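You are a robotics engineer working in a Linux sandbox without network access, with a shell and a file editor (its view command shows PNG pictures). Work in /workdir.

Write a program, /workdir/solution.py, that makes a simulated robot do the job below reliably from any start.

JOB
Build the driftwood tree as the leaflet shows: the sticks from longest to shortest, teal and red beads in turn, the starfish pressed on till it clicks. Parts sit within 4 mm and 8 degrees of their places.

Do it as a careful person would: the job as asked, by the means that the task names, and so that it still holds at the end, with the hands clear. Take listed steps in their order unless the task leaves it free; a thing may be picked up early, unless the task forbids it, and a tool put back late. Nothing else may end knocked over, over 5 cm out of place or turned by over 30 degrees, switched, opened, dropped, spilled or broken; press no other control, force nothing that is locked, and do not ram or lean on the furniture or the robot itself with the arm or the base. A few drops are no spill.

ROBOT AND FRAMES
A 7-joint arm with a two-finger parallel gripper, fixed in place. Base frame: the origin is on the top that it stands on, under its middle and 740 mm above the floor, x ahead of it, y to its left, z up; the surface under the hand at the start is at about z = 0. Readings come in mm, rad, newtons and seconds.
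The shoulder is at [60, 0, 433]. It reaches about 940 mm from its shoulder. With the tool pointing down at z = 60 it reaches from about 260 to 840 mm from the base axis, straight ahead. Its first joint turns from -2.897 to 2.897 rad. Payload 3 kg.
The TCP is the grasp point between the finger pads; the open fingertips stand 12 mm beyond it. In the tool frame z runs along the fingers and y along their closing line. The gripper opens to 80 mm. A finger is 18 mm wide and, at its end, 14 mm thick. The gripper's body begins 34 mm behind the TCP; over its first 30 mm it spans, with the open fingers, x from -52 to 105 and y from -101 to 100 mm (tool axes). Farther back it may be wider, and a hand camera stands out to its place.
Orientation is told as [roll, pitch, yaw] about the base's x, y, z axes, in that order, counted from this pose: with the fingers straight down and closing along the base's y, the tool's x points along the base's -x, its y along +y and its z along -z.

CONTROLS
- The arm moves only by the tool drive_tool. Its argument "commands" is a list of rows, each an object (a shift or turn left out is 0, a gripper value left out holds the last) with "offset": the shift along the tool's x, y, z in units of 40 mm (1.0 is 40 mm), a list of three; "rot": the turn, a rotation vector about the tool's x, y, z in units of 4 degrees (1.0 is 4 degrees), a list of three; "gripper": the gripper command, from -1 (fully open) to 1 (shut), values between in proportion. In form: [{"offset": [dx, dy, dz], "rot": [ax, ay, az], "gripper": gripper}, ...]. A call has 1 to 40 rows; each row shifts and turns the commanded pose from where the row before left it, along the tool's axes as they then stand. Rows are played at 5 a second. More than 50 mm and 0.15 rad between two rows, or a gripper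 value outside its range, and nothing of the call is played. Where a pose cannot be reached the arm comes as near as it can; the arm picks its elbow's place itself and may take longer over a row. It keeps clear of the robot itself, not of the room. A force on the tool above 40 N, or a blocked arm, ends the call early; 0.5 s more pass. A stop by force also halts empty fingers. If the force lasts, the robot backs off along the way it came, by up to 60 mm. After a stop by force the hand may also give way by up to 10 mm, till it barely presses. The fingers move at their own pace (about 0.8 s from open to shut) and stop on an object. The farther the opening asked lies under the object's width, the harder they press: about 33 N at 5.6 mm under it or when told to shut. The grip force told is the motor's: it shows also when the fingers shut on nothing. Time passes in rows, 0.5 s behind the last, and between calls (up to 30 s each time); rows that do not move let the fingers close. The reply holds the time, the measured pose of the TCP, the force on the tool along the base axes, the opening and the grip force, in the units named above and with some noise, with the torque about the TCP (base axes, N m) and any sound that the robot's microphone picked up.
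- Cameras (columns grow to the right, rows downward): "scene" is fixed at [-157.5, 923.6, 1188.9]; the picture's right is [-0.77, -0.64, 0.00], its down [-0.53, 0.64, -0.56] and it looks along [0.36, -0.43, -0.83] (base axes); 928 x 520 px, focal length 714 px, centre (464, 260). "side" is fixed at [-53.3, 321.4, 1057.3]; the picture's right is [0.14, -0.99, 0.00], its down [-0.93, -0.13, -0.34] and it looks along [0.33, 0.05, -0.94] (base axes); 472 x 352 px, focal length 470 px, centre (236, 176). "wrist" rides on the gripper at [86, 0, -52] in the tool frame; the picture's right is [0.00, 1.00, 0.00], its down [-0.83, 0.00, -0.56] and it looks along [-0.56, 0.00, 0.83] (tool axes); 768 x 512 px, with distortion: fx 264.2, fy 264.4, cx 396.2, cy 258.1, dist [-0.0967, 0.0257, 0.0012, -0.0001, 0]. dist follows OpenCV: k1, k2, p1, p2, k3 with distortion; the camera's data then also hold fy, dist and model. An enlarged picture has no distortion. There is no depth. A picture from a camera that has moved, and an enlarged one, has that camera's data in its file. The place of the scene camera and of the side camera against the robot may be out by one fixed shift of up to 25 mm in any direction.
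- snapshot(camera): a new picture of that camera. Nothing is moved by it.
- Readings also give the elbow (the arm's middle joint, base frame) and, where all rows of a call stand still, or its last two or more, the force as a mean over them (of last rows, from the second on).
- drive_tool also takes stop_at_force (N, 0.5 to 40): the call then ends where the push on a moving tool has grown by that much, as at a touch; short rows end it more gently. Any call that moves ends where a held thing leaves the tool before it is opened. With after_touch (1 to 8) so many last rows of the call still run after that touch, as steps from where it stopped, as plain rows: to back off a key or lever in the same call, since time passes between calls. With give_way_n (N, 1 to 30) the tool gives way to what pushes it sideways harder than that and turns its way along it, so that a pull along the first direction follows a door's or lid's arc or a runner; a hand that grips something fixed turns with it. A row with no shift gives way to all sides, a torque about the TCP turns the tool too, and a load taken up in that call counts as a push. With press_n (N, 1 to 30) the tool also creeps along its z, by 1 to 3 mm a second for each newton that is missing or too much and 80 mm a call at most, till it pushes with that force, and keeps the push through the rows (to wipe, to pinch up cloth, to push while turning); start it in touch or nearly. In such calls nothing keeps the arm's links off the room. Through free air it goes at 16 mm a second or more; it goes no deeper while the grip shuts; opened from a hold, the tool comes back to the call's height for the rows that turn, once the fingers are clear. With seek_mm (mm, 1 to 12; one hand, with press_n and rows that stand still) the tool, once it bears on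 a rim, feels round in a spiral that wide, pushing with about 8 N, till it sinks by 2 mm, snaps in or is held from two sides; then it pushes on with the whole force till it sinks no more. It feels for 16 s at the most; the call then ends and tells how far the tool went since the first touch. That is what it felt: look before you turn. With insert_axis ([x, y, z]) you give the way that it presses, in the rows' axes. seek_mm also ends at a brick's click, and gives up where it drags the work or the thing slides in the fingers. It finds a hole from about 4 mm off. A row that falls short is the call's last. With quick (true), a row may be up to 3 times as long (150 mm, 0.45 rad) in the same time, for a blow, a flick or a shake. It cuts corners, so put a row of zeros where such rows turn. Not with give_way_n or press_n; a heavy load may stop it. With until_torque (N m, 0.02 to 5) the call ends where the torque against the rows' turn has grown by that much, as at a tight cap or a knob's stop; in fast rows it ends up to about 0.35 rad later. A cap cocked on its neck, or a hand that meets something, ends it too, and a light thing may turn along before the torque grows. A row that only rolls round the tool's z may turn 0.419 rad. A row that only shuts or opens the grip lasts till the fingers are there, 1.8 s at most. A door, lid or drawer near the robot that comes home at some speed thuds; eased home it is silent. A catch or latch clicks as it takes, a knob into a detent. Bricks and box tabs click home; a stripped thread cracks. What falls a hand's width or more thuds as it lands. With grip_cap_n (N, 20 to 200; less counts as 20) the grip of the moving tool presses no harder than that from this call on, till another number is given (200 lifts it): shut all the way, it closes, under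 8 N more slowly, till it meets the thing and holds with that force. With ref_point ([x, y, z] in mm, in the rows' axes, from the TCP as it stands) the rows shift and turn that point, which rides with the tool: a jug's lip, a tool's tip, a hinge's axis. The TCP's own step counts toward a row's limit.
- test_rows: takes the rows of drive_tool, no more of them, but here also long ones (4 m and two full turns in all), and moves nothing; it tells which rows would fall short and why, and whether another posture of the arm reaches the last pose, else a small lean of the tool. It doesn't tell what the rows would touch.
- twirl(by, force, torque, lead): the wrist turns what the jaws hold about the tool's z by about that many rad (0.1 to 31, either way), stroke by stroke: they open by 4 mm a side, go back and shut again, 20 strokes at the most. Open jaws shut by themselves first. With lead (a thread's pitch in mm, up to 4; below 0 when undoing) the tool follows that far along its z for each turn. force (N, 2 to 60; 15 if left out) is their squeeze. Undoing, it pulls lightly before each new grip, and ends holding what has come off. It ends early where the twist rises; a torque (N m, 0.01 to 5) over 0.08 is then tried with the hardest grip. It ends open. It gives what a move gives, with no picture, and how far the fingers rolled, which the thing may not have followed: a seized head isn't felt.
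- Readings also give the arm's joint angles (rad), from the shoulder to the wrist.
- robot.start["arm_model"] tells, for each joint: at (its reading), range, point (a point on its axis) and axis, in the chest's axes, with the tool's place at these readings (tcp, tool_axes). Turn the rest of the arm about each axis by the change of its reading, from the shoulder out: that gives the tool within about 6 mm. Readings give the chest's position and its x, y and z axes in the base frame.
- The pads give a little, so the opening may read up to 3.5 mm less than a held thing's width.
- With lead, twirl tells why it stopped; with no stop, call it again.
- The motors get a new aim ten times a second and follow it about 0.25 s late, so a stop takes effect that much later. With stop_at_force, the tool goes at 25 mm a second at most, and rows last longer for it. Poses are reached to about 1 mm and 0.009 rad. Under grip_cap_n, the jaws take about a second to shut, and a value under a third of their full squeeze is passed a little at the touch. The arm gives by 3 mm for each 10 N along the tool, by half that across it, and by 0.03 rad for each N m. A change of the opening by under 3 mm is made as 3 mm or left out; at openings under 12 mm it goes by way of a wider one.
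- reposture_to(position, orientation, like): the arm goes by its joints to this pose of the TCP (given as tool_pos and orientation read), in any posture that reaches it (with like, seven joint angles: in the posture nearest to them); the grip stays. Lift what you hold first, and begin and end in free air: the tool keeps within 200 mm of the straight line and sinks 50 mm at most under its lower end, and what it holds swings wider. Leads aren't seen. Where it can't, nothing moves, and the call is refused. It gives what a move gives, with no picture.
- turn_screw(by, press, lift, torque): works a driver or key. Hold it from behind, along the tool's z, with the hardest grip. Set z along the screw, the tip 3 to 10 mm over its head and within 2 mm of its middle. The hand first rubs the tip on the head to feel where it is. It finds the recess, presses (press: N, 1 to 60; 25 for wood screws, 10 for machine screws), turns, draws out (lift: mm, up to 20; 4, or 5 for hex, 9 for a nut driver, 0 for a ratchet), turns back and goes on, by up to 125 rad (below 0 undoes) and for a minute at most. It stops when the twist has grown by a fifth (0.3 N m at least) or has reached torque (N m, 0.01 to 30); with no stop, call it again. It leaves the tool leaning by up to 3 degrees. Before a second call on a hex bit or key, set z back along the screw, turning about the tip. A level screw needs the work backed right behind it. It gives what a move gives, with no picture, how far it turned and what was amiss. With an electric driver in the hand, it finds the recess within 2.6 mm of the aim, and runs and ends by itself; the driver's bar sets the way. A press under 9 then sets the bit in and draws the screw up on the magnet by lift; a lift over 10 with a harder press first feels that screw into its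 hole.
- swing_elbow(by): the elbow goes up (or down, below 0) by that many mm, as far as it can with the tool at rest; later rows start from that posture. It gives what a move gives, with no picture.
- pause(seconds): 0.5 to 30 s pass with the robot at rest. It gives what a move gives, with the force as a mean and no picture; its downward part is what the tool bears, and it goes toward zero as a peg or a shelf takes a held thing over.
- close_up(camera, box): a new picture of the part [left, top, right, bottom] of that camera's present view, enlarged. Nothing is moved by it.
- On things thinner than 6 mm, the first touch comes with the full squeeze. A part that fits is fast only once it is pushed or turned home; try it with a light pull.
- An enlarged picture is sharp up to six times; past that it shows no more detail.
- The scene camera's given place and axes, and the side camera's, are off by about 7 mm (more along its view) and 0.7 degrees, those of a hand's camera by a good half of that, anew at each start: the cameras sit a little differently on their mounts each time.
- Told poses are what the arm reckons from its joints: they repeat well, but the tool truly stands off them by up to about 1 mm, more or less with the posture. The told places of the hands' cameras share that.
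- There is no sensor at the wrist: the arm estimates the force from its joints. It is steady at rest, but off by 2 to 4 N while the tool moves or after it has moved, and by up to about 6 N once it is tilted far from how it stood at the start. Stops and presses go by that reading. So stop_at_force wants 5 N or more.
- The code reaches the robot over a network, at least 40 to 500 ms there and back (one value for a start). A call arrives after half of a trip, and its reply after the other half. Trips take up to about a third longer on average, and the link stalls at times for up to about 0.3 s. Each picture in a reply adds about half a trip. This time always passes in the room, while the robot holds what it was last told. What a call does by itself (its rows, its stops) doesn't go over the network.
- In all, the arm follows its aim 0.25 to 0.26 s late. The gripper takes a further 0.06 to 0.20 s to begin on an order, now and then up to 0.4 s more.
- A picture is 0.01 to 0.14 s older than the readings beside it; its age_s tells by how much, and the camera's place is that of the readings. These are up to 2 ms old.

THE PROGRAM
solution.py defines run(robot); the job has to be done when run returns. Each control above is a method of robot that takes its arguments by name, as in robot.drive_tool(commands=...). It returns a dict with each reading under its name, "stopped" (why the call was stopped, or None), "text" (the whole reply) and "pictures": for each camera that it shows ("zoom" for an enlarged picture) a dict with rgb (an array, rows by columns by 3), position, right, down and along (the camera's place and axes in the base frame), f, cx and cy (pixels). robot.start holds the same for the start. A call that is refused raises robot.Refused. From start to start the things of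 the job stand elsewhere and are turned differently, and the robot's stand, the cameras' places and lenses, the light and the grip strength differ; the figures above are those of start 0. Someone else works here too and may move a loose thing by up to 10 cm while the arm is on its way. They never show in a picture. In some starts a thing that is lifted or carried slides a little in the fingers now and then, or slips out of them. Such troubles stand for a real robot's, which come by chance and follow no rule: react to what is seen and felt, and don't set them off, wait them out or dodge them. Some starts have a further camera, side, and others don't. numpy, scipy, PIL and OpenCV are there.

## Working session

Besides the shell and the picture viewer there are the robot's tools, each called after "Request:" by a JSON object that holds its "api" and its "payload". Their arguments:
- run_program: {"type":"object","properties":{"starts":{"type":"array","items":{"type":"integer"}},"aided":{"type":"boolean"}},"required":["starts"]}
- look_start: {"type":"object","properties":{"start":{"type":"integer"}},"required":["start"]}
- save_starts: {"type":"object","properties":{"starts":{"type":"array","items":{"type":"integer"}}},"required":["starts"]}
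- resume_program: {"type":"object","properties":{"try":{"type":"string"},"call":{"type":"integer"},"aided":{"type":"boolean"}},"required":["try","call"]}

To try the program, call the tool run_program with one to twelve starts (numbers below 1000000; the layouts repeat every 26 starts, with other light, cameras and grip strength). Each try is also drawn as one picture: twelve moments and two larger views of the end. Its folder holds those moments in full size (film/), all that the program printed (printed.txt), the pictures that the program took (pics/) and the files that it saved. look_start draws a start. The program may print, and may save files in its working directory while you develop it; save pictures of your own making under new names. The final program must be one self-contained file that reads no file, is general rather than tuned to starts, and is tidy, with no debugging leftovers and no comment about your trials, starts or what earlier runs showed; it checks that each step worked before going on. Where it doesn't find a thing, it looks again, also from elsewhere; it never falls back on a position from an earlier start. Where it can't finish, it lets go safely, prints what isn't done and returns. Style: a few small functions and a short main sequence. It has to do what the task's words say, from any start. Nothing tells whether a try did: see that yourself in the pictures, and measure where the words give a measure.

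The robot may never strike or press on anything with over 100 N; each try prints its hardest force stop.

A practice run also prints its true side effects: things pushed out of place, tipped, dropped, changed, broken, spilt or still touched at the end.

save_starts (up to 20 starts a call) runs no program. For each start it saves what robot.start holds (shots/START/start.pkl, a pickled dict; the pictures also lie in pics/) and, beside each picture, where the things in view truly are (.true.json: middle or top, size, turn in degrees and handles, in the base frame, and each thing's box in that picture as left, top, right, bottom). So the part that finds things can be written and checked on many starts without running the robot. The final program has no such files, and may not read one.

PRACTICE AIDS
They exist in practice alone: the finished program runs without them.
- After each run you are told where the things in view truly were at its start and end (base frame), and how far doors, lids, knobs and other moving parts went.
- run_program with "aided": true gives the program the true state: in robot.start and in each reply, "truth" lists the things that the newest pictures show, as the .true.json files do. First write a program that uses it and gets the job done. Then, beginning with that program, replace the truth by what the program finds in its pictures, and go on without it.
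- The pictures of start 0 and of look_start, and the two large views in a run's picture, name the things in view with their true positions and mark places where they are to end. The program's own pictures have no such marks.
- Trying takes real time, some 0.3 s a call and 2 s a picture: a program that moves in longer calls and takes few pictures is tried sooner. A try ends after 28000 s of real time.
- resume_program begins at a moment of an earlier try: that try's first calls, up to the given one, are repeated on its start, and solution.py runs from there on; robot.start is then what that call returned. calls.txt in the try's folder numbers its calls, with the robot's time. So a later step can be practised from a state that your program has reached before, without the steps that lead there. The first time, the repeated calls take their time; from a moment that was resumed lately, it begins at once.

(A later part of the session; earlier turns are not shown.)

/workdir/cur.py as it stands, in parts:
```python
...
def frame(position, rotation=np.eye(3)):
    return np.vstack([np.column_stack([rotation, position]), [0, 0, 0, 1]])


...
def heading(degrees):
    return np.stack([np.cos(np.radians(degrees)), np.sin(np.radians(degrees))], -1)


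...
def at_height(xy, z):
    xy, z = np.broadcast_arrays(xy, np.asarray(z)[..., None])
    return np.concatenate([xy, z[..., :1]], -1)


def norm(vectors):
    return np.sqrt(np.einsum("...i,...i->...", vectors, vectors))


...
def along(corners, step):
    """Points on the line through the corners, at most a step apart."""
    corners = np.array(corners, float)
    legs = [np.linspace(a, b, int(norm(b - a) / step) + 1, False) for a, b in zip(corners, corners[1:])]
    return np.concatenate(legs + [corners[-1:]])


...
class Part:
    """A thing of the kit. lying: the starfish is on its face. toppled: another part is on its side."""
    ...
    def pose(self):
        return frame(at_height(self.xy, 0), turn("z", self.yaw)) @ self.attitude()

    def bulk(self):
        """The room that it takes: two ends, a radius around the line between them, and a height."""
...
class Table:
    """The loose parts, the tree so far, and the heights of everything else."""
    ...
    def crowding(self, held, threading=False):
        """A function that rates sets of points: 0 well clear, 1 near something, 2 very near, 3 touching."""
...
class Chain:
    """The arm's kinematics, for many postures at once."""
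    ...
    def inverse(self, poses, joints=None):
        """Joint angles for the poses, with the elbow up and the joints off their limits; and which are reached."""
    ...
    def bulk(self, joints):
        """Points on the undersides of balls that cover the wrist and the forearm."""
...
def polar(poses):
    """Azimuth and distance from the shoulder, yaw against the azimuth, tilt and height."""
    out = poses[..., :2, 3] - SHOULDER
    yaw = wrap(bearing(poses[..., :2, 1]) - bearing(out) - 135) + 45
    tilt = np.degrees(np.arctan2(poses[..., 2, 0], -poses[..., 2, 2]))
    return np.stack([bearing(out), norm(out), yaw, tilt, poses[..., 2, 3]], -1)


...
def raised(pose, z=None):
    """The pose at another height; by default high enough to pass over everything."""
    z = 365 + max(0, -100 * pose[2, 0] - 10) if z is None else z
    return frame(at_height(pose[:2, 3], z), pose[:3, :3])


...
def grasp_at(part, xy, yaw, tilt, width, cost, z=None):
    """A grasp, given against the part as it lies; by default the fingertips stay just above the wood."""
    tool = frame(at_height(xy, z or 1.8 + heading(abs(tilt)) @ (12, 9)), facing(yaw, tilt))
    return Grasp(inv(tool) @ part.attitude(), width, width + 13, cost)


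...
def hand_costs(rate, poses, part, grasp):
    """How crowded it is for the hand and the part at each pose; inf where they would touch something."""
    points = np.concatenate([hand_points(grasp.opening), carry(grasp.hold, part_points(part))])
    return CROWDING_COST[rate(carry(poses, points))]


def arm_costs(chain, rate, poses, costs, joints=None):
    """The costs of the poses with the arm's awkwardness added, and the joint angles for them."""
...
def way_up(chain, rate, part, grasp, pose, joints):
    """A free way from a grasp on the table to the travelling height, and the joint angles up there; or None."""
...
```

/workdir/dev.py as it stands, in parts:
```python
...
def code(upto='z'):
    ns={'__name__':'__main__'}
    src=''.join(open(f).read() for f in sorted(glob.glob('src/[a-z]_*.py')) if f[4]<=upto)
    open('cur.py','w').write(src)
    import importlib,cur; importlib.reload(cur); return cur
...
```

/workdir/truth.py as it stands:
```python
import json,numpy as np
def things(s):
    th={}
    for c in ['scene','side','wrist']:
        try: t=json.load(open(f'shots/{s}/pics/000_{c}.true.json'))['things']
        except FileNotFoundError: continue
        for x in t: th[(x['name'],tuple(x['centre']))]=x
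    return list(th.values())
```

```bash
cd /workdir && cat src/e_table.py && python3 - 036_start19 '(93,252)' < t13.py; cat cur.py | head -5; cat dev.py
```

```text
# ---------------------------------------------------------------- what is on the table

def true_mount(plans):
    """The camera mount with which all views agree on where the holes are."""
    sightings = [(plan.view, part) for plan in plans for part in parts_in(plan)]
    heights = np.array([HEIGHT[part.kind] for _, part in sightings])
    rays = np.array([(at_height(part.xy, HEIGHT[part.kind]) - view.eye) @ view.axes for view, part in sightings])
    told, kinds = np.array([view.told for view, _ in sightings]), np.array([part.kind for _, part in sightings])

    def places(error):
        cameras = told @ frame(error[:3], spin(error[3:]))
        eyes, ways = cameras[:, :3, 3], np.einsum("nij,nj->ni", cameras[:, :3, :3], rays)
        return eyes + ways * ((heights - eyes[:, 2]) / ways[:, 2])[:, None]

    error = np.zeros(6)
    for limit in (25, 6):
        a, b = np.nonzero(np.triu((norm(places(error)[:, None] - places(error)) < limit) & (kinds[:, None] == kinds), 1))
        error = least_squares(lambda e: np.r_[np.diff(places(e)[[a, b], :2], axis=0).ravel(), e * np.repeat([0.2, 2], 3)],
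                              error, loss="soft_l1").x
    return frame(error[:3], spin(error[3:]))


def agreed(sightings, within):
    """One part for each spot that was sighted, those sighted most often first."""
    groups = []
    while sightings:
        group = max(([b for b in sightings if b.kind == a.kind and norm(b.xy - a.xy) < within] for a in sightings), key=len)
        sightings = [part for part in sightings if part not in group]
        groups.append(group)
    return [Part(group[0].kind, np.median([part.xy for part in group], 0),
                 bearing(sum(heading(2 * part.yaw) for part in group)) / 2,
                 np.median([part.length for part in group if part.length] or 0)) for group in groups]


def grown(heights, cells):
    return cv2.dilate(heights, cv2.getStructuringElement(cv2.MORPH_ELLIPSE, (2 * cells + 1,) * 2))


class Table:
    """The loose parts, the tree so far, and the heights of everything else."""
    CELL, MARGINS, OFF_TABLE = 2.0, (1, 3, 6), 0.1
    GRID = np.stack(np.meshgrid(np.arange(-400, 1020, CELL), np.arange(-1020, 1020, CELL), indexing="ij"), -1)
    PLATE = (np.abs(GRID - (-31, 50)) < (181, 182)).all(-1)

    def __init__(self):
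        self.parts, self.tree, self.stand, self.direction, self.clicked = [], [], None, 0.0, False
        self.clutter, self.proven = None, np.zeros(self.PLATE.shape, np.uint8)

    def cells(self, xy):
        index = np.clip(np.rint((xy - self.GRID[0, 0]) / self.CELL).astype(int), 0, np.array(self.PLATE.shape) - 1)
        return index[..., 0], index[..., 1]

    def drawn(self, bulks):
        heights = np.zeros(self.PLATE.shape, np.float32)
        for ends, radius, height in sorted(bulks, key=lambda bulk: bulk[2]):
            a, b = np.stack(self.cells(ends)[::-1], 1).tolist()
            cv2.line(heights, a, b, float(height), round(2 * radius / self.CELL))
        return heights

    def tops(self):
        """The heights of the stone and of each part on the rod."""
        return np.cumsum([HEIGHT["stand"]] + [HEIGHT[part.kind] for part in self.tree])

    def missing(self):
        """The steps to come for which no part is known."""
        return Counter(STEPS[len(self.tree):]) - Counter((part.kind, part.length) for part in self.parts)

    def next_part(self):
        """The loose part to use next: of its kind the nearest to the tree, unless it gave trouble."""
        fitting = [part for part in self.parts if (part.kind, part.length) == STEPS[len(self.tree)]]
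        return min(fitting, key=lambda part: norm(part.xy - self.stand.xy) + 1000 * part.failures, default=None)

    def neighbours(self, part):
        """The loose parts that lie right beside a part, the nearest first."""
        def gap(other):
            (ends, radius, _), (other_ends, other_radius, _) = part.bulk(), other.bulk()
            return norm(along(ends, 5)[:, None] - along(other_ends, 5)).min() - radius - other_radius
        return sorted((other for other in self.parts if other is not part and gap(other) < 35), key=gap)

    def stack(self, part, yaw):
        self.parts = [other for other in self.parts if other is not part]
        self.tree = [*self.tree, replace(part, yaw=yaw, lying=False)]

    def loose(self, plan, parts):
        """Those of the parts that a picture shows away from the tree."""
        rod = plan.view.onto(at_height(self.stand.xy, np.arange(35, ROD_TOP, 5)), plan.LEVEL)
        return [part for part in parts if norm(rod - part.xy).min() > 25]

    def toppled_in(self, plans, part):
        """The part on its side, where the pictures show something like it that is nothing else; or None."""
        taken = self.drawn([other.bulk() for other in (self.stand, *self.parts) if other is not part])
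        free = (grown(taken + self.PLATE, 2) == 0) & (self.clutter < 45)
        found = [patch for plan in plans
                 for patch in self.loose(plan, patches_like(plan, part, free[self.cells(plan.grid())]))]
        return min(found, key=lambda patch: norm(patch.xy - part.xy), default=None)

    def take_stock(self, plans, points):
        """Finds the stand and the parts that are still to go on; tells whether all are there."""
        stands = agreed([stand for stand in map(stand_in, plans) if stand], 15)
        stands = [stand for stand in stands if not self.stand or norm(stand.xy - self.stand.xy) < 140]
        if stands and not (self.stand and norm(stands[0].xy - self.stand.xy) < 25):
            self.stand = stands[0]
        if not self.stand:
            return False
        known, self.parts = self.parts, []
        found = agreed([part for plan in plans for part in self.loose(plan, parts_in(plan))], 10)
        found += filter(None, [star_in(plans, SHOULDER, 880)])
        found = [part for part in found if not self.tree or self.clutter[self.cells(part.xy)] < 45]
        for kind, length in STEPS[len(self.tree):]:
            fitting = [part for part in found if part.kind == kind and abs(part.length - length) < 15]
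            if fitting:
                found.remove(fitting[0])
                old = next((old for old in known if norm(old.xy - fitting[0].xy) < 15), fitting[0])
                self.parts.append(replace(fitting[0], length=length, failures=old.failures, moves=old.moves))
        for part in sorted(known, key=lambda part: -part.failures):
            if part.kind != "star" and (part.kind, part.length) in self.missing():
                self.parts += filter(None, [self.toppled_in(plans, replace(part, failures=1))])
        corners = np.stack(self.cells(np.array([part.xy for part in [self.stand, *self.parts]]))[::-1], 1)
        cv2.fillConvexPoly(self.proven, cv2.convexHull(np.int32(corners)), 1)
        self.map_clutter(plans, points)
        return not self.missing()

    def map_clutter(self, plans, points):
        """Whatever is neither bare wood nor of the kit is in the way, as high as its relief."""
        bare = np.any([plan.behind(plan.wood, at_height(self.GRID, 8)) for plan in plans], 0)
        heights = np.float32(np.select([bare, ndimage.binary_fill_holes(bare)], [0, 40], self.OFF_TABLE))
        kit = [self.stand, *self.parts, *(replace(part, xy=self.stand.xy) for part in self.tree)]
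        kit = grown(self.drawn([part.bulk() for part in kit]) + self.PLATE, 11) > 0
        points = points[sum(plan.behind(plan.wood | plan.seen & kit[self.cells(plan.grid())], points) for plan in plans) < 2]
        np.maximum.at(heights, self.cells(points[:, :2]), points[:, 2])
        heights[kit] = 0
        heights = cv2.morphologyEx(cv2.medianBlur(heights, 3), cv2.MORPH_CLOSE, np.ones((5, 5)))
        labels, count = ndimage.label(heights > 60)
        for label in np.nonzero(ndimage.sum_labels(heights > 140, labels, range(count + 1)) > 500)[0]:
            self.add_board(heights, points[labels[self.cells(points[:, :2])] == label][::5])
        self.clutter = grown(heights, 2)

    def add_board(self, heights, points):
        """Puts a smooth ramp in place of the points, if they lie on a leaning leaflet."""
        xy1, z = at_height(points[:, :2], 1), points[:, 2]
        plane = least_squares(lambda c: xy1 @ c - z, np.linalg.lstsq(xy1, z, None)[0], loss="cauchy", f_scale=5)
        if np.median(np.abs(plane.fun)) < 12 and 1 < norm(plane.x[:2]) < 3:
            across, top = heading(bearing(plane.x) + 90), np.percentile(z[np.abs(plane.fun) < 12], 99) + 12
            ramp, wide = at_height(self.GRID, 1) @ plane.x, self.GRID @ across
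            left, right = np.percentile(points[np.abs(plane.fun) < 12, :2] @ across, (0.2, 99.8)) + (-3, 3)
            board = (wide > left) & (wide < right) & (ramp > -50) & (ramp < top + 10)
            heights[board] = np.clip(ramp[board], 0, top)

    def follow_stand(self, plan):
        stand = stand_in(plan)
        if stand and norm(stand.xy - self.stand.xy) < 140:
            self.stand = stand

    def refresh(self, plan):
        """Takes over what a new picture shows, also of things that were moved; gives the parts that it shows."""
        seen = self.loose(plan, parts_in(plan))
        missed = [old for old in self.parts if all(norm(old.xy - new.xy) > 8 for new in seen)]
        for new in seen:
            same = [old for old in self.parts if old.kind == new.kind and norm(old.xy - new.xy) <= 8]
            moved = [old for old in missed if old.kind == new.kind and abs(old.length - new.length) < 15]
            old = min(same or moved, key=lambda part: norm(part.xy - new.xy), default=None)
            if old and norm(old.xy - new.xy) < 140 and (new.length or not old.length):
                old.xy, old.yaw, old.toppled = new.xy, new.yaw, False
                missed = [part for part in missed if part is not old]
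        if plan.behind(plan.wood, at_height(self.stand.xy + 55 * heading(np.arange(0, 360, 5)), 35)).mean() > 0.12:
            self.follow_stand(plan)
        return [part for part in self.parts if part not in missed]

    def room(self, part):
        """How good each cell is for laying the part down: far from the rest, surely on the table, within reach."""
        taken = self.clutter + self.PLATE + self.drawn([other.bulk() for other in self.parts if other is not part])
        room, outside = (ndimage.distance_transform_edt(cells == 0) * self.CELL for cells in (taken, self.proven))
        room = np.minimum(np.minimum(room, norm(self.GRID - self.stand.xy) - 130), 110)
        return room - outside / 2 - np.abs(norm(self.GRID - SHOULDER) - 450) / 6 - 1000 * (room < 30)

    def crowding(self, held, threading=False):
        """A function that rates sets of points: 0 well clear, 1 near something, 2 very near, 3 touching."""
        axis = np.array([self.stand.xy] * 2)
        rod = [(axis, 6, ROD_TOP)] * (not threading)
        ground = self.drawn([part.bulk() for part in self.parts + [self.stand] if part is not held] + rod)
        own = (grown(self.drawn([held.bulk()]), 2) > 0) & (self.clutter < 45)
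        ground = np.maximum(ground, self.clutter * ~own)
        ground[norm(self.GRID - SHOULDER) < 90] = 230
        ground[norm(self.GRID) < 105] = 500
        above = self.drawn([(*replace(part, xy=self.stand.xy).bulk()[:2], top - 12 * threading)
                            for part, top in zip(self.tree, self.tops()[1:])])
        above[self.PLATE] = np.maximum(above[self.PLATE], 112)
        maps = [[grown(heights + (heights > 0) * np.float32(cells + 1), cells) for heights in (ground, above)]
                for cells in self.MARGINS]

        def rate(points):
            cells, z = self.cells(points[..., :2]), points[..., 2] + 0.5
            return sum(((z < low[cells]) | ((z > 53) & (z < high[cells]))).any(-1) * 1 for low, high in maps)
        return rate


Part(kind='red', xy=array([ 94.17057391, 251.38620257]), yaw=np.float64(0.0), length=0, lying=False, toppled=False, failures=0, moves=0)
   reachable 586 of 936
    0 True [252.  -3.  45.] [18. -5.] 3.0 0 [] [] 0 [] [] [ 1.34  0.73  0.    2.46  0.04  0.74 -0.  ]
    1 True [254. -22.  45.] [0. 0.] 0.0 0 [] [] 1 [4] [[ 85. 413. 209.]] [ 1.32  0.73  0.02  2.47  0.29  0.73 -0.  ]
    1 True [247. -18.  45.] [ 16. -10.] 3.0 1 [[ 20. -38. -34.]] [[148. 232.  55.]] 0 [] [] [ 1.27  0.73  0.02  2.48  0.24  0.72 -0.01]
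    2 True [247.  19.  45.] [-18.  -5.] 3.0 2 [[ 20. 101. -34.]] [[-24. 230.  55.]] 0 [] [] [ 1.61  0.73 -0.02  2.48 -0.25  0.72  0.01]
    2 True [251.  18.  51.] [-19.  -1.] 4.0 2 [[-52. -16. -84.]] [[ 65. 349.  29.]] 0 [] [] [ 1.62  0.77 -0.01  2.39 -0.22  0.86 -0.  ]
    2 True [252.  18.  54.] [-20.  -0.] 4.0 2 [[-52. -16. -84.]] [[ 64. 351.  23.]] 0 [] [] [ 1.62  0.8  -0.01  2.35 -0.21  0.93 -0.  ]
    3 True [261. -26.  45.] [-16.  10.] 3.0 3 [[ 20. -76. -34.]] [[148. 232.  55.]] 0 [] [] [1.37 0.73 0.02 2.45 0.34 0.74 0.  ]
    3 True [256.  -3.  51.] [19. -1.] 4.0 0 [] [] 3 [3] [[ 93. 411. 196.]] [1.34 0.78 0.   2.37 0.03 0.88 0.  ]
    4 True [254.  -7.  45.] [0. 0.] 0.0 0 [] [] 4 [0] [[101. 415. 132.]] [ 1.4   0.73  0.01  2.45  0.09  0.74 -0.  ]
    4 True [254.  23.  45.] [0. 0.] 0.0 0 [] [] 4 [0] [[ 91. 410. 124.]] [ 1.56  0.73 -0.02  2.47 -0.3   0.73  0.01]
    171 False [271. 111.   7.] [-5. 18.] 3.3 171 [[ -28.   38. -101.]] [[ 61. 223. 112.]] 0 [] [] [ 1.84  0.82 -0.26  2.83 -0.14 -0.52 -1.62]
    195 False [271. -69.  -8.] [-5. 18.] 3.9 194 [[ -27. -101.  -93.]] [[128. 176. 111.]] 1 [4] [[ -2. 106. 197.]] [ 1.89  0.83 -0.28  2.84 -0.14 -0.52  1.56]
    197 False [271.  69.  -8.] [10. 16.] 3.9 197 [[ 21.  25. -42.]] [[114. 233.  54.]] 0 [] [] [ 0.97  0.83  0.29  2.83  0.16 -0.52 -1.58]
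    200 False [271. 111.  15.] [-5. 18.] 3.0 188 [[ -28.   25. -105.]] [[ 43. 231. 110.]] 12 [4] [[  5. 106. 161.]] [ 2.21  0.91 -0.46  2.84 -0.19 -0.52 -1.33]
    210 False [ 271. -111.    7.] [10. 16.] 3.3 210 [[ -28. -101. -101.]] [[ 88. 160. 112.]] 0 [] [] [ 1.02  0.82  0.26  2.83  0.15 -0.52  1.6 ]
    213 False [ 271. -111.   15.] [10. 16.] 3.0 213 [[ -28. -101. -105.]] [[100. 153. 110.]] 0 [] [] [ 0.66  0.91  0.46  2.84  0.2  -0.52  1.31]
    224 False [254.  98.   7.] [0. 0.] 0.3 217 [[ -28.   25. -101.]] [[ 54. 226. 112.]] 7 [4] [[  7. 106. 181.]] [ 1.84  0.83 -0.26  2.86 -0.14 -0.52 -1.36]
    224 False [271.  69. -17.] [10. 16.] 4.3 224 [[ 25.  13. -81.]] [[139. 233.  86.]] 0 [] [] [ 0.57  0.94  0.51  2.83  0.22 -0.52 -1.91]
    226 False [269. 125.   7.] [-10.  16.] 3.3 224 [[ -28.   25. -101.]] [[ 63. 226. 112.]] 2 [4] [[  3. 106. 186.]] [ 1.81  0.83 -0.21  2.85 -0.08 -0.52 -1.92]
    229 False [271. -69. -17.] [-5. 18.] 4.3 222 [[ -27. -101.  -93.]] [[114. 172. 113.]] 7 [4] [[ -6. 107. 156.]] [ 2.17  0.89 -0.36  2.84  0.03 -0.52  1.65]
"""Builds the driftwood tree: trunk, sticks and beads in turn, starfish on top.

Lengths are in mm and angles in degrees, joint angles aside. A pose is a 4 x 4
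matrix in the base frame. A part's own frame lies at the lower mouth of its hole,
with z along the hole and x along a stick or across the starfish's plane.
import glob,pickle,cv2,numpy as np
from truth import things
def load(s):
    return pickle.load(open(sorted(glob.glob(f'runs/0{{}}_start{s}/log.pkl'.format('[01][089]')))[0],'rb'))
def project(p,P):
    d=P-p['position']; z=np.maximum(d@p['along'],1e-3); x=d@p['right']/z; y=d@p['down']/z
    if 'dist' in p:
        k1,k2,p1,p2,_=p['dist']; r=x*x+y*y; k=1+k1*r+k2*r*r
        x,y=x*k+2*p1*x*y+p2*(r+2*x*x), y*k+p1*(r+2*y*y)+2*p2*x*y
    return np.stack([x*p['f']+p['cx'],y*p.get('fy',p['f'])+p['cy']],-1)
def flat(p,c,half,res,z=0):
    g=np.arange(-half,half+res/2,res); X,Y=np.meshgrid(c[0]+g,c[1]+g,indexing='ij')
    uv=project(p,np.stack([X,Y,0*X+z],-1)).astype('f4')
    return cv2.remap(p['rgb'],uv[...,0],uv[...,1],cv2.INTER_CUBIC)
def show(name,ims,cols):
    ims=list(ims)
    while len(ims)%cols: ims.append(ims[0]*0)
    im=np.vstack([np.hstack(ims[i:i+cols]) for i in range(0,len(ims),cols)])
    cv2.imwrite(f'view/{name}.png',im[...,::-1] if im.ndim==3 else im)
def code(upto='z'):
    ns={'__name__':'__main__'}
    src=''.join(open(f).read() for f in sorted(glob.glob('src/[a-z]_*.py')) if f[4]<=upto)
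    open('cur.py','w').write(src)
    import importlib,cur; importlib.reload(cur); return cur
def load2(s):
    return pickle.load(open(sorted(glob.glob(f'runs/*_start{s}/log.pkl'),key=lambda f:f[5:8] not in PAIRS)[0],'rb'))
PAIRS=('010',)
def truth_parts(s):
    out=[]
    for t in things(s):
        n=t['name']; k={'stone tree stand':'stand','trunk piece':'trunk','driftwood stick':'stick','teal bead':'teal','red bead':'red'}.get(n)
        if k: out.append((k,np.array(t['centre'][:2],float),t))
    return out
def true_mount(C,s,pics):
    T=[t for t in truth_parts(s) if t[0]!='stand']; V=[C.View(p,80,np.eye(4)) for r,p in pics]; obs=[]
    for v in V:
        for q in C.parts_in(C.Plan(v)):
            d=[np.linalg.norm(q.xy-t[1]) for t in T]; i=np.argmin(d)
            if d[i]<22 and T[i][0]==q.kind: obs.append((v,v.project(np.r_[q.xy,C.HEIGHT[q.kind]]),np.r_[T[i][1],C.HEIGHT[q.kind]]))
    def res(m):
        for v in V: M=v.told@C.frame(m[:3],C.spin(m[3:])); v.eye,v.axes=M[:3,3],M[:3,:3]
        return np.concatenate([v.project(P)-uv for v,uv,P in obs])
    m=C.least_squares(res,np.zeros(6),loss='soft_l1',f_scale=.5).x
    return C.frame(m[:3],C.spin(m[3:]))
def six(M):
    from scipy.spatial.transform import Rotation as R
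    return np.round(np.r_[M[:3,3],R.from_matrix(M[:3,:3]).as_rotvec(degrees=True)],2)
def ray(v,uv):
    p=v.picture; d=v.axes@np.array([(uv[0]+.5-p['cx'])/p['f'],(uv[1]+.5-p['cy'])/p['f'],1]); return v.eye,d/np.linalg.norm(d)
def tri(rs):
    A=sum(np.eye(3)-np.outer(d,d) for e,d in rs); b=sum((np.eye(3)-np.outer(d,d))@e for e,d in rs); return np.linalg.solve(A,b)
```

```bash
cd /workdir && cat src/b_view.py src/c_parts.py src/d_fit.py
```

```text
# ---------------------------------------------------------------- pictures

class View:
    """A wrist picture; mount is the camera's true pose against its told one."""
    LENS = frame([87, 0, -53], turn("y", -34.22) @ turn("z", 90))

    def __init__(self, picture, gap, mount):
        self.picture, self.gap = picture, gap
        self.told = frame(picture["position"], np.stack([picture[k] for k in ("right", "down", "along")], 1))
        self.tool = self.told @ inv(self.LENS)
        self.axes, self.eye = (self.told @ mount)[:3, :3], (self.told @ mount)[:3, 3]
        self.rgb = picture["rgb"]

    def mounted(self, mount):
        return View(self.picture, self.gap, mount)

    def project(self, points):
        p, local = self.picture, (points - self.eye) @ self.axes
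        x, y = np.clip(np.moveaxis(local[..., :2] / np.maximum(local[..., 2:], 1), -1, 0), -3, 3)
        k1, k2, p1, p2, k3 = p.get("dist", np.zeros(5))
        r = x * x + y * y
        x, y = x * k + 2 * p1 * x * y + p2 * (r + 2 * x * x), y * k + 2 * p2 * x * y + p1 * (r + 2 * y * y)
        return np.stack([x * p["f"] + p["cx"], y * p.get("fy", p["f"]) + p["cy"]], -1) - 0.5

    def colours(self, points):
        uv = self.project(points).astype(np.float32).reshape(-1, points.shape[-2], 2)
        colours = cv2.remap(np.float32(self.rgb), uv, None, cv2.INTER_LINEAR, borderMode=cv2.BORDER_REPLICATE)
        return colours.reshape(points.shape)

    def logs(self, points):
        return np.log(self.colours(points) + 6)

    def sees(self, points):
        """Whether the points lie in the picture and are not hidden by the hand."""
        uv = self.project(points)
        seen = ((uv > 1) & (uv < np.array(self.rgb.shape[1::-1]) - 2)).all(-1)
        eye, rays = self.LENS[:3, 3], (points - self.eye) @ self.tool[:3, :3]
        for face in (10, 0, -10):
            hit = eye + rays * ((face - eye[0]) / np.minimum(rays[..., :1], -1e-3))
            out, z = np.abs(hit[..., 1]) - self.gap / 2, hit[..., 2]
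            seen &= (z > -31) & ~((z < 16) & (out > -4) & (out < 20 + 0.7 * np.maximum(-z, 0)))
        return seen

    def onto(self, points, z):
        """Where the rays through the points meet the height z."""
        rays = points - self.eye
        return (self.eye + rays * ((z - self.eye[2]) / rays[..., 2])[..., None])[..., :2]


def tint(colours):
    """Red against green, green against blue, and a little of the brightness."""
    return colours @ np.float32([[1, 0, 0.1], [-1, 1, 0.1], [0, -1, 0.1]])


class Plan:
    """A view laid flat on the table, with each spot's tint against that of the wood."""
    STEP, LEVEL = 1.5, 14.0

    def __init__(self, view):
        self.view, self.reach = view, 1.25 * view.eye[2] + 60
        strips = np.array_split(at_height(self.grid(), self.LEVEL), 20)
        self.seen = np.concatenate([view.sees(strip) & (norm((strip - view.eye)[..., :2]) < self.reach) for strip in strips])
        logs = np.concatenate([view.logs(strip) for strip in strips])
        self.light, tints = logs.mean(-1), cv2.GaussianBlur(tint(logs), (0, 0), 0.7)
        warmth = tints[..., :2].sum(-1)
        wood = np.median(tints[self.seen & (warmth > np.percentile(warmth[self.seen], 92) - 0.25)], 0)
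        near = np.float32(self.seen & (norm((tints - wood)[..., :2]) < 0.2))[..., None]
        spread = cv2.blur(np.dstack([(tints - wood) * near, near]), (61, 61))
        tints -= wood + spread[..., :3] / (spread[..., 3:] + 0.02)
        self.tint, self.wood = np.float16(tints), self.seen & (norm(tints[..., :2]) < 0.19)

    def grid(self):
        return square(self.view.eye[:2], self.reach, self.STEP)

    def at(self, layer, xy):
        index = np.clip(np.rint((xy - self.view.eye[:2] + self.reach) / self.STEP).astype(int), 0, len(layer) - 1)
        return layer[index[..., 0], index[..., 1]]

    def behind(self, layer, points):
        """The layer's values where points in space appear."""
        return self.at(layer, self.view.onto(points, self.LEVEL))


# ---------------------------------------------------------------- finding the parts

def hollowness(light, step):
    """By how much each spot of a grid is darker than all of a ring around it."""
    ring = np.rint(heading(np.arange(0, 360, 30)) * 6.8 / step).astype(int)
    return np.min([np.roll(light, shift, (0, 1)) for shift in ring], 0) - light


def dark_spots(plan):
    """The middles of all spots that are dark like a hole."""
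    depth = hollowness(cv2.GaussianBlur(plan.light, (0, 0), 0.8), plan.STEP)
    peaks = (depth == ndimage.maximum_filter(depth, 9)) & (depth > 0.4) & plan.seen
    for xy in plan.grid()[peaks & (cv2.blur(np.float32(plan.wood), (41, 41)) > 0.2)]:
        patch = square(xy, 6, plan.STEP)
        weight = np.maximum(plan.at(depth, patch) - 0.4 * plan.at(depth, xy), 0)
        yield np.tensordot(weight, patch) / weight.sum()


def greyish(plan, xy):
    return (norm(plan.at(plan.tint, xy)[..., :2] - TINT["stick"][:2]) < 0.19) & plan.at(plan.seen, xy)


def stick_at(plan, xy):
    """Direction and length of the stick that has its hole here, or None."""
    yaws, out = np.arange(0, 360, 2), np.arange(9, 150, 1.5)
    ahead, across = heading(yaws)[:, None, None], heading(yaws + 90)[:, None, None]
    strips = xy + ahead * out[:, None, None] + across * np.array([-5, 0, 5])[:, None]
    share = ndimage.uniform_filter1d(greyish(plan, strips).mean(-1), 5, axis=1)
    run = np.cumprod(share > 0.3, 1)
    both = (run * share).sum(1).reshape(2, -1)
    best = np.argmax(ndimage.gaussian_filter1d(both.min(0) + 0.3 * both.max(0), 1.5, mode="wrap"))
    ends = out[0] + 1.5 * run.sum(1)[[best, best + 90]]
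    sides = xy + ahead[best] * np.linspace(-1, 1, 15)[:, None, None] * ends.min() + across[best] * [[-22], [22]]
    if ends.min() < 30 or plan.at(plan.wood, sides).mean() < 0.5:
        return None
    body = square(0, ends.min() - 6, plan.STEP).reshape(-1, 2)
    body = body[np.abs(body @ heading(yaws[best] + 90)) < 19]
    body = body[greyish(plan, xy + body)]
    beyond = xy + heading(yaws[[best, best + 90]]) * (ends + np.array([[7], [10], [13]]))[..., None]
    ends = ends[plan.at(plan.wood, beyond).all(0)]
    length = 2 * ends.mean() - 4 if len(ends) and np.ptp(ends) < 12 else 0
    return (bearing(np.linalg.eigh(np.cov(body.T))[1][:, 1]), length) if length < 280 else None


def parts_in(plan):
    """The trunk, beads and sticks that a picture shows; a length of 0 is not known."""
    ring, found = heading(np.arange(0, 360, 20)), []
    for xy in dark_spots(plan):
        tints = plan.at(plan.tint, xy + 7 * ring)
        misfit = {kind: np.median(norm(tints - TINT[kind])) / norm(np.array(TINT[kind])) for kind in TINT}
        kind = min(misfit, key=misfit.get)
        if misfit[kind] > 0.5:
            continue
        if kind == "stick":
            shape = stick_at(plan, xy)
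        else:
            shape = (0, 0) if plan.at(plan.wood, xy + (WIDTH[kind] / 2 + 10) * ring).mean() > 0.5 else None
        if shape:
            found.append(Part(kind, plan.view.onto(at_height(xy, plan.LEVEL), HEIGHT[kind]), *shape))
    return found


def patches_like(plan, part, free):
    """The part, toppled, at each patch of its colour and size that lies on free spots and has wood around it."""
    colour, grid = np.array(TINT[part.kind]), plan.grid()
    labels, _ = ndimage.label(ndimage.binary_opening(free & plan.seen & (norm(plan.tint - colour) < norm(colour) / 2)))
    for label, box in enumerate(ndimage.find_objects(labels), 1):
        middle, size, angle = cv2.minAreaRect(np.float32(grid[box][labels[box] == label]))
        corners = cv2.boxPoints((middle, np.add(size, 18), angle))[[0, 1, 2, 3, 0]]
        if (-4 < min(size) - HEIGHT[part.kind] < 14 and -0.2 < max(size) / (part.length or WIDTH[part.kind]) - 1 < 0.3
                and plan.at(plan.wood, along(corners, 4)).mean() > 0.62):
            yield replace(part, xy=np.array(middle), yaw=angle + 90 * (size[1] > size[0]), toppled=True)



def relief(left, right):
    """Points above the table, from two views that lie side by side."""
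    base, focal = right.eye - left.eye, 240
    ahead = left.axes[:, 2] - base * (left.axes[:, 2] @ base) / (base @ base)
    axes = np.stack([base, np.cross(ahead, base), ahead])
    v, u = np.mgrid[-270:270, -480:420] / focal
    rays = np.dstack([u, v, np.ones_like(u)]) @ unit(axes)
    images = [np.uint8(np.clip(view.logs(view.eye + 100 * rays) * 70 - 140, 0, 255)) for view in (left, right)]
    matcher = cv2.StereoSGBM_create(0, 64, 5, 600, 4800, 1, 63, 15, 120, 1, cv2.STEREO_SGBM_MODE_HH)
    shift = matcher.compute(*images) / 16
    points = left.eye + rays * (focal * norm(base) / np.maximum(shift, 1))[..., None]
    return points[(points[..., 2] > 45) & (points[..., 2] < 330) & left.sees(points) & right.sees(points)]


# ---------------------------------------------------------------- outlines, as rows of point and direction

def circle(radius, z=0.0, count=48):
    angles = np.linspace(0, 360, count, False)
    return np.stack([at_height(radius * heading(angles), z), at_height(heading(angles + 90), 0)], 1)


def flanks(eye, spine, wide, thick):
    """The two visible edges of a limb whose sections have these half axes."""
    side = unit(np.cross(spine[-1] - spine[0], spine - eye))
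    a, b = (wide * side).sum(1, keepdims=True), (thick * side).sum(1, keepdims=True)
    reach = (wide * a + thick * b) / np.hypot(a, b)
    return np.concatenate([np.stack([edge, unit(np.gradient(edge, axis=0))], 1)
                           for edge in (spine + reach, (spine - reach)[::-1])])


SKIN = {kind: np.concatenate([circle(*ring)[:, 0] for ring in rings]) for kind, rings in PROFILE.items()}


def silhouette(kind, eye):
    """The edge of a bead or of the trunk against its background."""
    ray, rays = HEIGHT[kind] / 2 * Z - eye, SKIN[kind] - eye
    side = unit(np.cross(ray, Z))
    ways = heading(np.arange(0, 360, 2.5)) @ (side, np.cross(unit(ray), side))
    outmost = (rays * (ray @ ray / (rays @ ray))[:, None] @ ways.T).max(0)
    reach = outmost / np.maximum(ways[::3] @ ways.T, 1e-3)
    return np.stack([eye + ray + reach.min(1)[:, None] * ways[::3], np.cross(unit(ray), ways[reach.argmin(1)])], 1)


def upright_outline(kind, eye):
    """The upper mouth of the hole, and of a round part also the silhouette."""
    mouth = circle(HOLE_RADIUS, HEIGHT[kind])
    return np.concatenate([mouth, silhouette(kind, eye)]) if kind in PROFILE else mouth


def star_outline(eye):
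    out, edges = np.linspace(16, 30, 6)[:, None], [circle(13, 0 if eye[2] < 0 else 1, 32)]
    for arm in at_height(heading(np.arange(0, 360, 72)), 0)[:, ::-1]:
        across = np.cross(X, arm)
        edges += [flanks(eye, 34 * Z + out * arm, (11.6 - 0.25 * out) * across, (7.3 - 0.16 * out) * X),
                  [(34 * Z + 33.5 * arm, unit(np.cross(arm, eye - 34 * Z)))]]
    edges.append(flanks(eye, np.outer([9, 12, 15], Z), 8.5 * X, 8.5 * Y))
    return np.concatenate([*edges, circle(3.4 if eye[2] < -20 else 13, 0, 24)])


def stick_outline(length, eye):
    out = np.linspace(-1, 1, 21)[:, None] * (1 - 10 / length)
    return flanks(eye, out * length / 2 * X + 7.5 * Z, (13.5 - 4 * out ** 2) * Y, 7.5 * Z)


def seen_outline(shape, pose, view):
    """Points of a shape at this pose, and the way across its edge as the view shows it."""
    outline = shape(carry(inv(pose), view.eye)[0])
    points, directions = carry(pose, outline[:, 0]), outline[:, 1] @ pose[:3, :3].T
    return points, unit(np.cross(directions, points - view.eye)), directions


def edge_marks(view, shape, pose, reach):
    """The strongest edge within reach of each point of the outline, with a weight."""
    points, across, directions = seen_outline(shape, pose, view)
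    steps = np.linspace(-reach - 1, reach + 1, 81)
    probes = points[:, None] + across[:, None] * steps[:, None]
    colours = np.mean([view.colours(probes + s * directions[:, None]) for s in np.linspace(-0.4, 0.4, 5)], 0)
    colours /= colours.mean((1, 2), keepdims=True) + 10
    slopes = norm(ndimage.gaussian_filter1d(colours, 2.5, axis=1, order=1)) / 0.02
    slopes = np.tanh(slopes) * (slopes == ndimage.maximum_filter1d(slopes, 7, axis=1)) * np.exp(-0.5 * (steps / reach) ** 2)
    return probes[np.arange(len(points)), slopes.argmax(1)], across, slopes.max(1) * view.sees(points)


def fit(views, shape, pose, slack, reaches):
    """Shifts and turns a shape onto the pictures' edges; also tells what share of it lies on one.

    slack is how far it may be off, along and about the base's axes.
    """
    def moved(change):
        shift, twist = np.split(change * slack, 2)
        return frame(pose[:3, 3] + shift, spin(twist) @ pose[:3, :3])

    def misses(change):
        return np.concatenate([((seen_outline(shape, moved(change), view)[0] - places) * across).sum(1)
                               for view, (places, across, _) in zip(views, marks)])

    change = np.zeros(6)
    for reach in reaches:
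        marks = [edge_marks(view, shape, moved(change), reach) for view in views]
        weight = np.concatenate([mark[2] for mark in marks])
        change = least_squares(lambda c: np.r_[misses(c) * weight * 4 / reach, 0.5 * c], change, loss="cauchy", ftol=1e-3).x
    return moved(change), np.mean((np.abs(misses(change)) < reaches[-1] / 3) * weight)


def hole_fit(view, kind, pose, slack):
    """The pose of a part, looked for near this pose by the upper mouth of its hole; or None."""
    grid, top = square(0, 21, 0.3), HEIGHT[kind] * Z
    logs = cv2.GaussianBlur(view.logs(carry(pose, at_height(grid, HEIGHT[kind]))), (0, 0), 1)
    rings = np.rint(np.multiply.outer(HOLE_RADIUS + np.array([-0.8, 0.8]), heading(np.arange(0, 360, 15))) / 0.3)
    inner, outer = (np.array([np.roll(logs, shift, (0, 1)) for shift in ring]) for ring in rings.astype(int))
    apart, uneven = (np.minimum(norm(ring - outer.mean(0)), 0.5).mean(0) for ring in (inner, outer))
    score = (apart - uneven) * (norm(grid) < 15)
    mouth = pose @ frame(at_height(grid.reshape(-1, 2)[score.argmax()], 0) + top)
    leans = np.outer((0, -12, 12, -24, 24) if slack[3] else 0, view.tool[:3, 1] @ pose[:3, :3])
    starts = [frame(0.04 * (view.eye - mouth[:3, 3])) @ mouth, *(mouth @ frame(0 * Z, spin(lean)) for lean in leans)]
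    pose, share = max((fit([view], partial(upright_outline, kind), start @ frame(-top), slack, (1, 0.6, 0.4))
                       for start in starts), key=lambda pair: pair[1])
    return pose if score.max() > 0.1 and share > 0.4 else None


def outline_fit(view, spot):
    """How well the starfish or a round part fits a view near this spot of the table, and the spot where it does."""
    shape = star_outline if spot.kind == "star" else partial(silhouette if spot.toppled else upright_outline, spot.kind)
    pose, share = fit([view], shape, spot.pose(), np.array([4, 4, 0.3, 3, 3, 6]), (4, 2, 1))
    place = pose @ inv(spot.attitude())
    return share, replace(spot, xy=place[:2, 3], yaw=bearing(place[:2, 0]))


def stick_yaw(view, length, place):
    """The direction of the stick that lies on top at this place, by its two long edges."""
    def contrast(pose):
        points, across, _ = seen_outline(shape, pose, view)
        logs = view.logs(points + np.multiply.outer(range(-3, 4), across))
        return np.minimum(norm(logs[2:] - logs[:-2]).max(0), 0.2).mean()

    shape = partial(stick_outline, length)
    pose = max((frame(place, turn("z", yaw)) for yaw in range(0, 180, 2)), key=contrast)
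    return bearing(fit([view], shape, pose, np.array([1, 1, 0, 0, 0, 8]), (4, 3))[0][:2, 0])


def stand_in(plan):
    """The stone as a pale disc with a round edge and wood around it, or None."""
    grey = np.float32(plan.seen & (norm(plan.tint - TINT["stick"]) < 0.2))[::2, ::2]
    eye, grid, found = plan.view.eye, plan.grid()[::2, ::2], []
    size = (eye[2] - plan.LEVEL) / (eye[2] - HEIGHT["stand"])
    radius = norm(square(0, 105 * size, 2 * plan.STEP)) / size
    disc, rim, ring = (np.float32(mask / mask.sum()) for mask in
                       (radius < 66, (radius > 70) & (radius < 76), (radius > 85) & (radius < 100)))
    wood = cv2.filter2D(np.float32(plan.wood[::2, ::2]), -1, ring)
    score = cv2.filter2D(grey, -1, disc - rim / 2) * (wood > 0.4) * (norm(grid - eye[:2]) < 0.8 * eye[2])
    for spot in grid[(score == ndimage.maximum_filter(score, 21)) & (score > 0.5)]:
        pose = frame(at_height(plan.view.onto(at_height(spot, plan.LEVEL), HEIGHT["stand"]), 0))
        found.append(fit([plan.view], lambda eye: circle(69, 34, 72), pose, np.array([8, 8, 0, 0, 0, 0]), (8, 5, 3)))
    pose, share = max(found, key=lambda pair: pair[1], default=(None, 0))
    return Part("stand", pose[:2, 3]) if share > 0.33 else None


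def rod_fit(views, xy, lowest):
    """Where the rod stands, by its flanks above the lowest height and its tip in views from two sides; or None."""
    def shaft(eye):
        return flanks(eye, np.outer(np.linspace(lowest - ROD_TOP, -4.5, 12), Z), ROD_RADIUS * X, ROD_RADIUS * Y)

    def tip(eye):
        z = np.linspace(-3, -0.7, 8)[:, None]
        return circle(1.15, 0, 16) if eye[2] > 25 else flanks(eye, z * Z, (1.15 - z / 2) * X, (1.15 - z / 2) * Y)

    shifts, score = at_height(square(0, 16, 0.5).reshape(-1, 2), 0), 1
    for view in views:
        points, across, _ = seen_outline(shaft, frame(at_height(xy, ROD_TOP)), view)
        inner, outer = (view.logs(points + side * across + shifts[:, None]) for side in (-0.5, 0.5))
        contrast = np.minimum(norm((inner - outer).reshape(len(shifts), 2, 4, 3, 3).mean(3)), 0.5).mean(2).min(1)
        score = score * contrast * np.clip(0.1 + tint(inner - outer)[..., 1].mean(1), 0.02, 0.3)
    pose = frame(at_height(xy, ROD_TOP) + shifts[np.argmax(score)])
    pose, share = fit(views, shaft, pose, np.array([2, 2, 0, 0, 0, 0]), (0.8, 0.5))
    share += fit(views, tip, pose, np.array([0.5, 0.5, 1, 0, 0, 0]), (0.7, 0.4))[1]
    return pose[:2, 3] if share > 1 else None


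def brassiness(tints):
    return tints @ (-1, 1, 0) * (tints[..., 1] > -0.05)


def star_match(plan, star, shifts):
    """How well the starfish, moved by each of the shifts, explains a picture: pale pink arms, brass socket."""
    pose, shifts = star.pose(), at_height(shifts, 0)[:, None]
    points, across = (rows[32:97] for rows in seen_outline(star_outline, pose, plan.view)[:2])
    inner, outer = (plan.behind(plan.tint, points + side * across + shifts) for side in (-2, 2.5))
    warm = (norm(inner[..., :2] - (0, -0.06)) < 0.2) & (norm(outer[..., :2]) < 0.25)
    edges = np.clip((inner - outer) @ (1, -1, 2) / 0.2, -0.5, 1) * warm
    brass = brassiness(plan.behind(plan.tint, carry(pose, np.outer([2, 6, 10], Z)) + shifts))
    return edges.mean(1) + 0.15 * np.clip(brass.max(1) / 0.25, 0, 1)


def star_in(plans, middle, half):
    """The starfish, looked for at the brassiest spots of an area, or None."""
    grid, found = square(middle, half, 3), []
    seen, wood, brass = (sum(plan.behind(layer(plan), at_height(grid, 8)) * 1.0 for plan in plans) for layer in (
        lambda p: p.seen, lambda p: p.wood, lambda p: p.seen * np.clip(brassiness(p.tint) - 0.1, 0, 0.3)))
    brass = cv2.GaussianBlur(brass / (seen + 1), (0, 0), 1.5) * (cv2.blur(wood / (seen + 0.1), (31, 31)) > 0.45)
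    brass *= (norm(grid - SHOULDER) < 880) & (grid[..., 0] > -250)
    brass *= brass == ndimage.maximum_filter(brass, 11)
    shifts = square(0, 10, 2).reshape(-1, 2)
    for spot in grid.reshape(-1, 2)[np.argsort(-brass.ravel())[:14]]:
        near = sorted((p for p in plans if p.at(p.seen, spot)), key=lambda p: norm(p.view.eye[:2] - spot))[:5]
        for yaw, lying in product(range(0, 360, 10), (True, False)):
            if near and (lying or yaw < 180):
                star = Part("star", spot - 8 * lying * heading(yaw), yaw, lying=lying)
                scores = sum(star_match(plan, star, shifts) for plan in near) / (len(near) + 0.1)
                found.append((scores.max(), replace(star, xy=star.xy + shifts[scores.argmax()])))
    score, star = max(found, key=lambda pair: pair[0], default=(0, None))
    return star if score > 0.4 else None
```

```bash
cd /workdir && cat > t17.py <<'E'
import dev,lg,numpy as np,sys,time
C=dev.code(); from cur import *
run,xy=sys.argv[1],eval(sys.argv[2])
L=lg.log(run)
chain=Chain(L['start'])
parts,stand,cl=L['tables'][0]
table=Table(); table.parts,table.stand,table.clutter=[Part(**p) for p in parts],Part(**stand),np.float32(cl); table.proven[:]=1
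part=min(table.parts,key=lambda p:norm(p.xy-xy)); print(part, table.stand)
rate=table.crowding(part)
for tilt,x in ((35,0),(40,0),(45,0),(48,2),(51,4),(54,5)):
    g=grasp_at(part,(x,0),0,tilt,22,0)
    S=[replace(part,yaw=y) for y in range(30,140,3)]
    poses=np.array([s.pose()@inv(g.hold) for s in S])
    hc=hand_costs(rate,poses,part,g); c,J=arm_costs(chain,rate,poses,hc)
    print(tilt,''.join('h' if not np.isfinite(h) else 'a' if not np.isfinite(cc) else 'W' if way_up(chain,rate,s,g,p,j) else '.' for h,cc,s,p,j in zip(hc,c,S,poses,J)))
E
python3 - 036_start19 '(93,252)' < t17.py; python3 -c "
from truth import things
for t in things(19): print(t['name'],t['centre'],t.get('size'))"
```

```text
Part(kind='red', xy=array([ 94.17057391, 251.38620257]), yaw=np.float64(0.0), length=0, lying=False, toppled=False, failures=0, moves=0) Part(kind='stand', xy=array([ 92.40576591, 416.77735353]), yaw=np.float64(0.0), length=np.float64(0.0), lying=False, toppled=False, failures=0, moves=0)
35 hhhhhhhhhhhhhhhhhhhhhhhhhhhhhhhhhhhhh
40 hhhhhhhhhhh...aaaaaaaaaaahhhhhhhhhhhh
45 hhhhhhhhhha...aaahaaaaaaaahhhhhhhhhhh
48 hhhhhhhhhaaaahhhhhhhhhhhhhhhhhhhhhhhh
51 hhhhhhhhhaaahhhhhhhhhhhhhhhhhhhhhhhhh
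54 hhhhhhhhhhhahhhhhhhhhhhhhhhhhhhhhhhhh
stone tree stand [91.0, 416.0, 137.0] [140.0, 140.0, 274.0]
trunk piece [427.0, 557.0, 14.0] [31.0, 31.0, 28.0]
driftwood stick [222.0, 573.0, 8.0] [258.0, 29.0, 15.0]
teal bead [405.0, 250.0, 7.0] [22.0, 22.0, 13.0]
driftwood stick [229.0, 135.0, 8.0] [228.0, 28.0, 15.0]
red bead [419.0, 308.0, 7.0] [22.0, 22.0, 13.0]
driftwood stick [217.0, 662.0, 8.0] [198.0, 27.0, 15.0]
teal bead [369.0, 313.0, 7.0] [22.0, 22.0, 13.0]
driftwood stick [252.0, 347.0, 8.0] [168.0, 27.0, 15.0]
red bead [268.0, 471.0, 7.0] [22.0, 22.0, 13.0]
driftwood stick [290.0, 57.0, 8.0] [138.0, 29.0, 15.0]
teal bead [259.0, 215.0, 7.0] [22.0, 22.0, 13.0]
driftwood stick [212.0, 767.0, 8.0] [108.0, 27.0, 15.0]
red bead [93.0, 252.0, 7.0] [22.0, 22.0, 13.0]
driftwood stick [288.0, -61.0, 8.0] [78.0, 27.0, 15.0]
teal bead [484.0, 91.0, 7.0] [22.0, 22.0, 13.0]
```

Request:
{"api": "look_start", "payload": {"start": 19}}

```text
clock: 0.0
tool_pos: [-115.8, 499.5, 264.2]
orientation: [0.0, 0.0, 0.0]
wrist_force: [0.0, 0.0, 0.0]
torque: [0.0, 0.0, 0.0]
finger_gap: 79.9
grip_force: 0.1
joint angles: [2.251, 0.211, -0.34, 2.29, 0.113, 0.656, 1.829]
elbow: [-7.8, 128.1, 726.1]
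chest position: [-0.1, -0.1, 432.9]
chest axes: [[1.0, 0.0, 0.0], [0.0, 1.0, 0.0], [0.0, 0.0, 1.0]]
pictures: runs/037_start19/pics/000_scene.png, runs/037_start19/pics/000_wrist.png, runs/037_start19/pics/000_side.png
```

```bash
cd /workdir && cat >> t17.py <<'E'
for tilt,yaw in ((40,63),(40,66),(45,66),(45,63)):
  g=grasp_at(part,(0,0),0,tilt,22,0); s=replace(part,yaw=yaw); pose=s.pose()@inv(g.hold)
  J=chain.inverse(pose[None])[0][0]
  azimuth, distance, _, tilt, _ = polar(pose)
  lift, back = part.bulk()[2] + 22 - pose[2, 3], -14 * (tilt > 48) * pose[:2, 2]
  print(tilt,yaw,lift)
  for angle in (0,35,-35,-55,75,-75,-95,120,-120,180):
    shift=max(350 - distance, 60) * heading(azimuth + angle)
    top = raised(frame(at_height(shift, 0)) @ pose)
    corners = pose[:3, 3] + [(0, 0, 0), (*back, lift), (*(shift * 55 / max(norm(shift), 55)), lift + 3), (*shift, 200)]
    corners = [*corners, top[:3, 3]]
    poses = np.array([frame(point, pose[:3, :3]) for point in along(corners, 14)[1:]])
    hc=hand_costs(rate, poses, s, g)
    costs, angles = arm_costs(chain, rate, poses, hc, J)
    ok=chain.inverse(poses,np.tile(J,(len(poses),1)))[1]
    print('  ',angle,''.join('h' if not np.isfinite(h) else 'r' if not o else 'a' if not np.isfinite(cc) else '.' for h,cc,o in zip(hc,costs,ok)), round(polar(top)[1]))
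E
python3 - 036_start19 '(93,252)' < t17.py
```

```text
Part(kind='red', xy=array([ 94.17057391, 251.38620257]), yaw=np.float64(0.0), length=0, lying=False, toppled=False, failures=0, moves=0) Part(kind='stand', xy=array([ 92.40576591, 416.77735353]), yaw=np.float64(0.0), length=np.float64(0.0), lying=False, toppled=False, failures=0, moves=0)
35 hhhhhhhhhhhhhhhhhhhhhhhhhhhhhhhhhhhhh
40 hhhhhhhhhhh...aaaaaaaaaaahhhhhhhhhhhh
45 hhhhhhhhhha...aaahaaaaaaaahhhhhhhhhhh
48 hhhhhhhhhaaaahhhhhhhhhhhhhhhhhhhhhhhh
51 hhhhhhhhhaaahhhhhhhhhhhhhhhhhhhhhhhhh
54 hhhhhhhhhhhahhhhhhhhhhhhhhhhhhhhhhhhh
39.99999999999999 63 18.422378195393417
   0 ...aahhhhhhhhhhhhhhhhh......... 350
   35 ....hhhhhhhhhhhhhhhhhhh........ 337
   -35 ...aahhhhhhhhhhhhhhhhh......... 337
   -55 ....aaaaa...................... 319
   75 ...hhhaaaaaaaaaa............... 294
   -75 ............................... 294
   -95 .......hhhhh................... 263
   120 ..hhhhhhhhhhh.................. 222
   -120 ..hhhhhhhhhhh.................. 222
   180 ..hhhhhhhhhhh...rrrrrrrrr...... 157
39.99999999999999 66 18.422378195393414
   0 ....ahhhhhhhhhhhhhhhhh......... 350
   35 ...ahhhhhhhhhhhhhhhhhhh........ 337
   -35 ....ahhhhhhhhhhhhhhhhh......... 337
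   -55 ....aaaaaaa.................... 319
   75 ..aaaaaaaaaaaaaa............... 294
   -75 ............................... 294
   -95 .......hhhhh................... 263
   120 ..hhhhhhhhhhh.................. 222
   -120 ..hhhhhhhhhhh.................. 222
   180 ..hhhhhhhhhhh....rrrrrrrr...... 157
45.00000000000001 66 18.55075759508251
   0 ..ahhhhhhhhhhhhhhhhhhh......... 350
   35 ...hhhhhhhhhhhhhhhhhhhh........ 337
   -35 ..aaahhhhhhhhhhhhhhhhh......... 337
   -55 ..aaahhhaaa.................... 319
   75 ...aaaaaaaaaaaaaaa............. 294
   -75 ..aaaaaaa...................... 294
   -95 .......hhhhh................... 263
   120 ..hhhhhhhhhhha................. 222
   -120 ...hhhhhhhhhh.................. 222
   180 ..hhhhhhhhhhh.................. 157
45.00000000000001 63 18.550757595082512
   0 ..ahhhhhhhhhhhhhhhhhhh......... 350
   35 ..ahhhhhhhhhhhhhhhhhhhh........ 337
   -35 ..aahhhhhhhhhhhhhhhhhhh........ 337
   -55 ..aaahaaaaa.................... 319
   75 ...ahaaaaaaaaaaaaa............. 294
   -75 ..aaaaaaa...................... 294
   -95 ..aa...hhhhh................... 263
   120 ..hhhhhhhhhhh.................. 222
   -120 ..hhhhhhhhhhh.................. 222
   180 ..hhhhhhhhhhh.................. 157
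```

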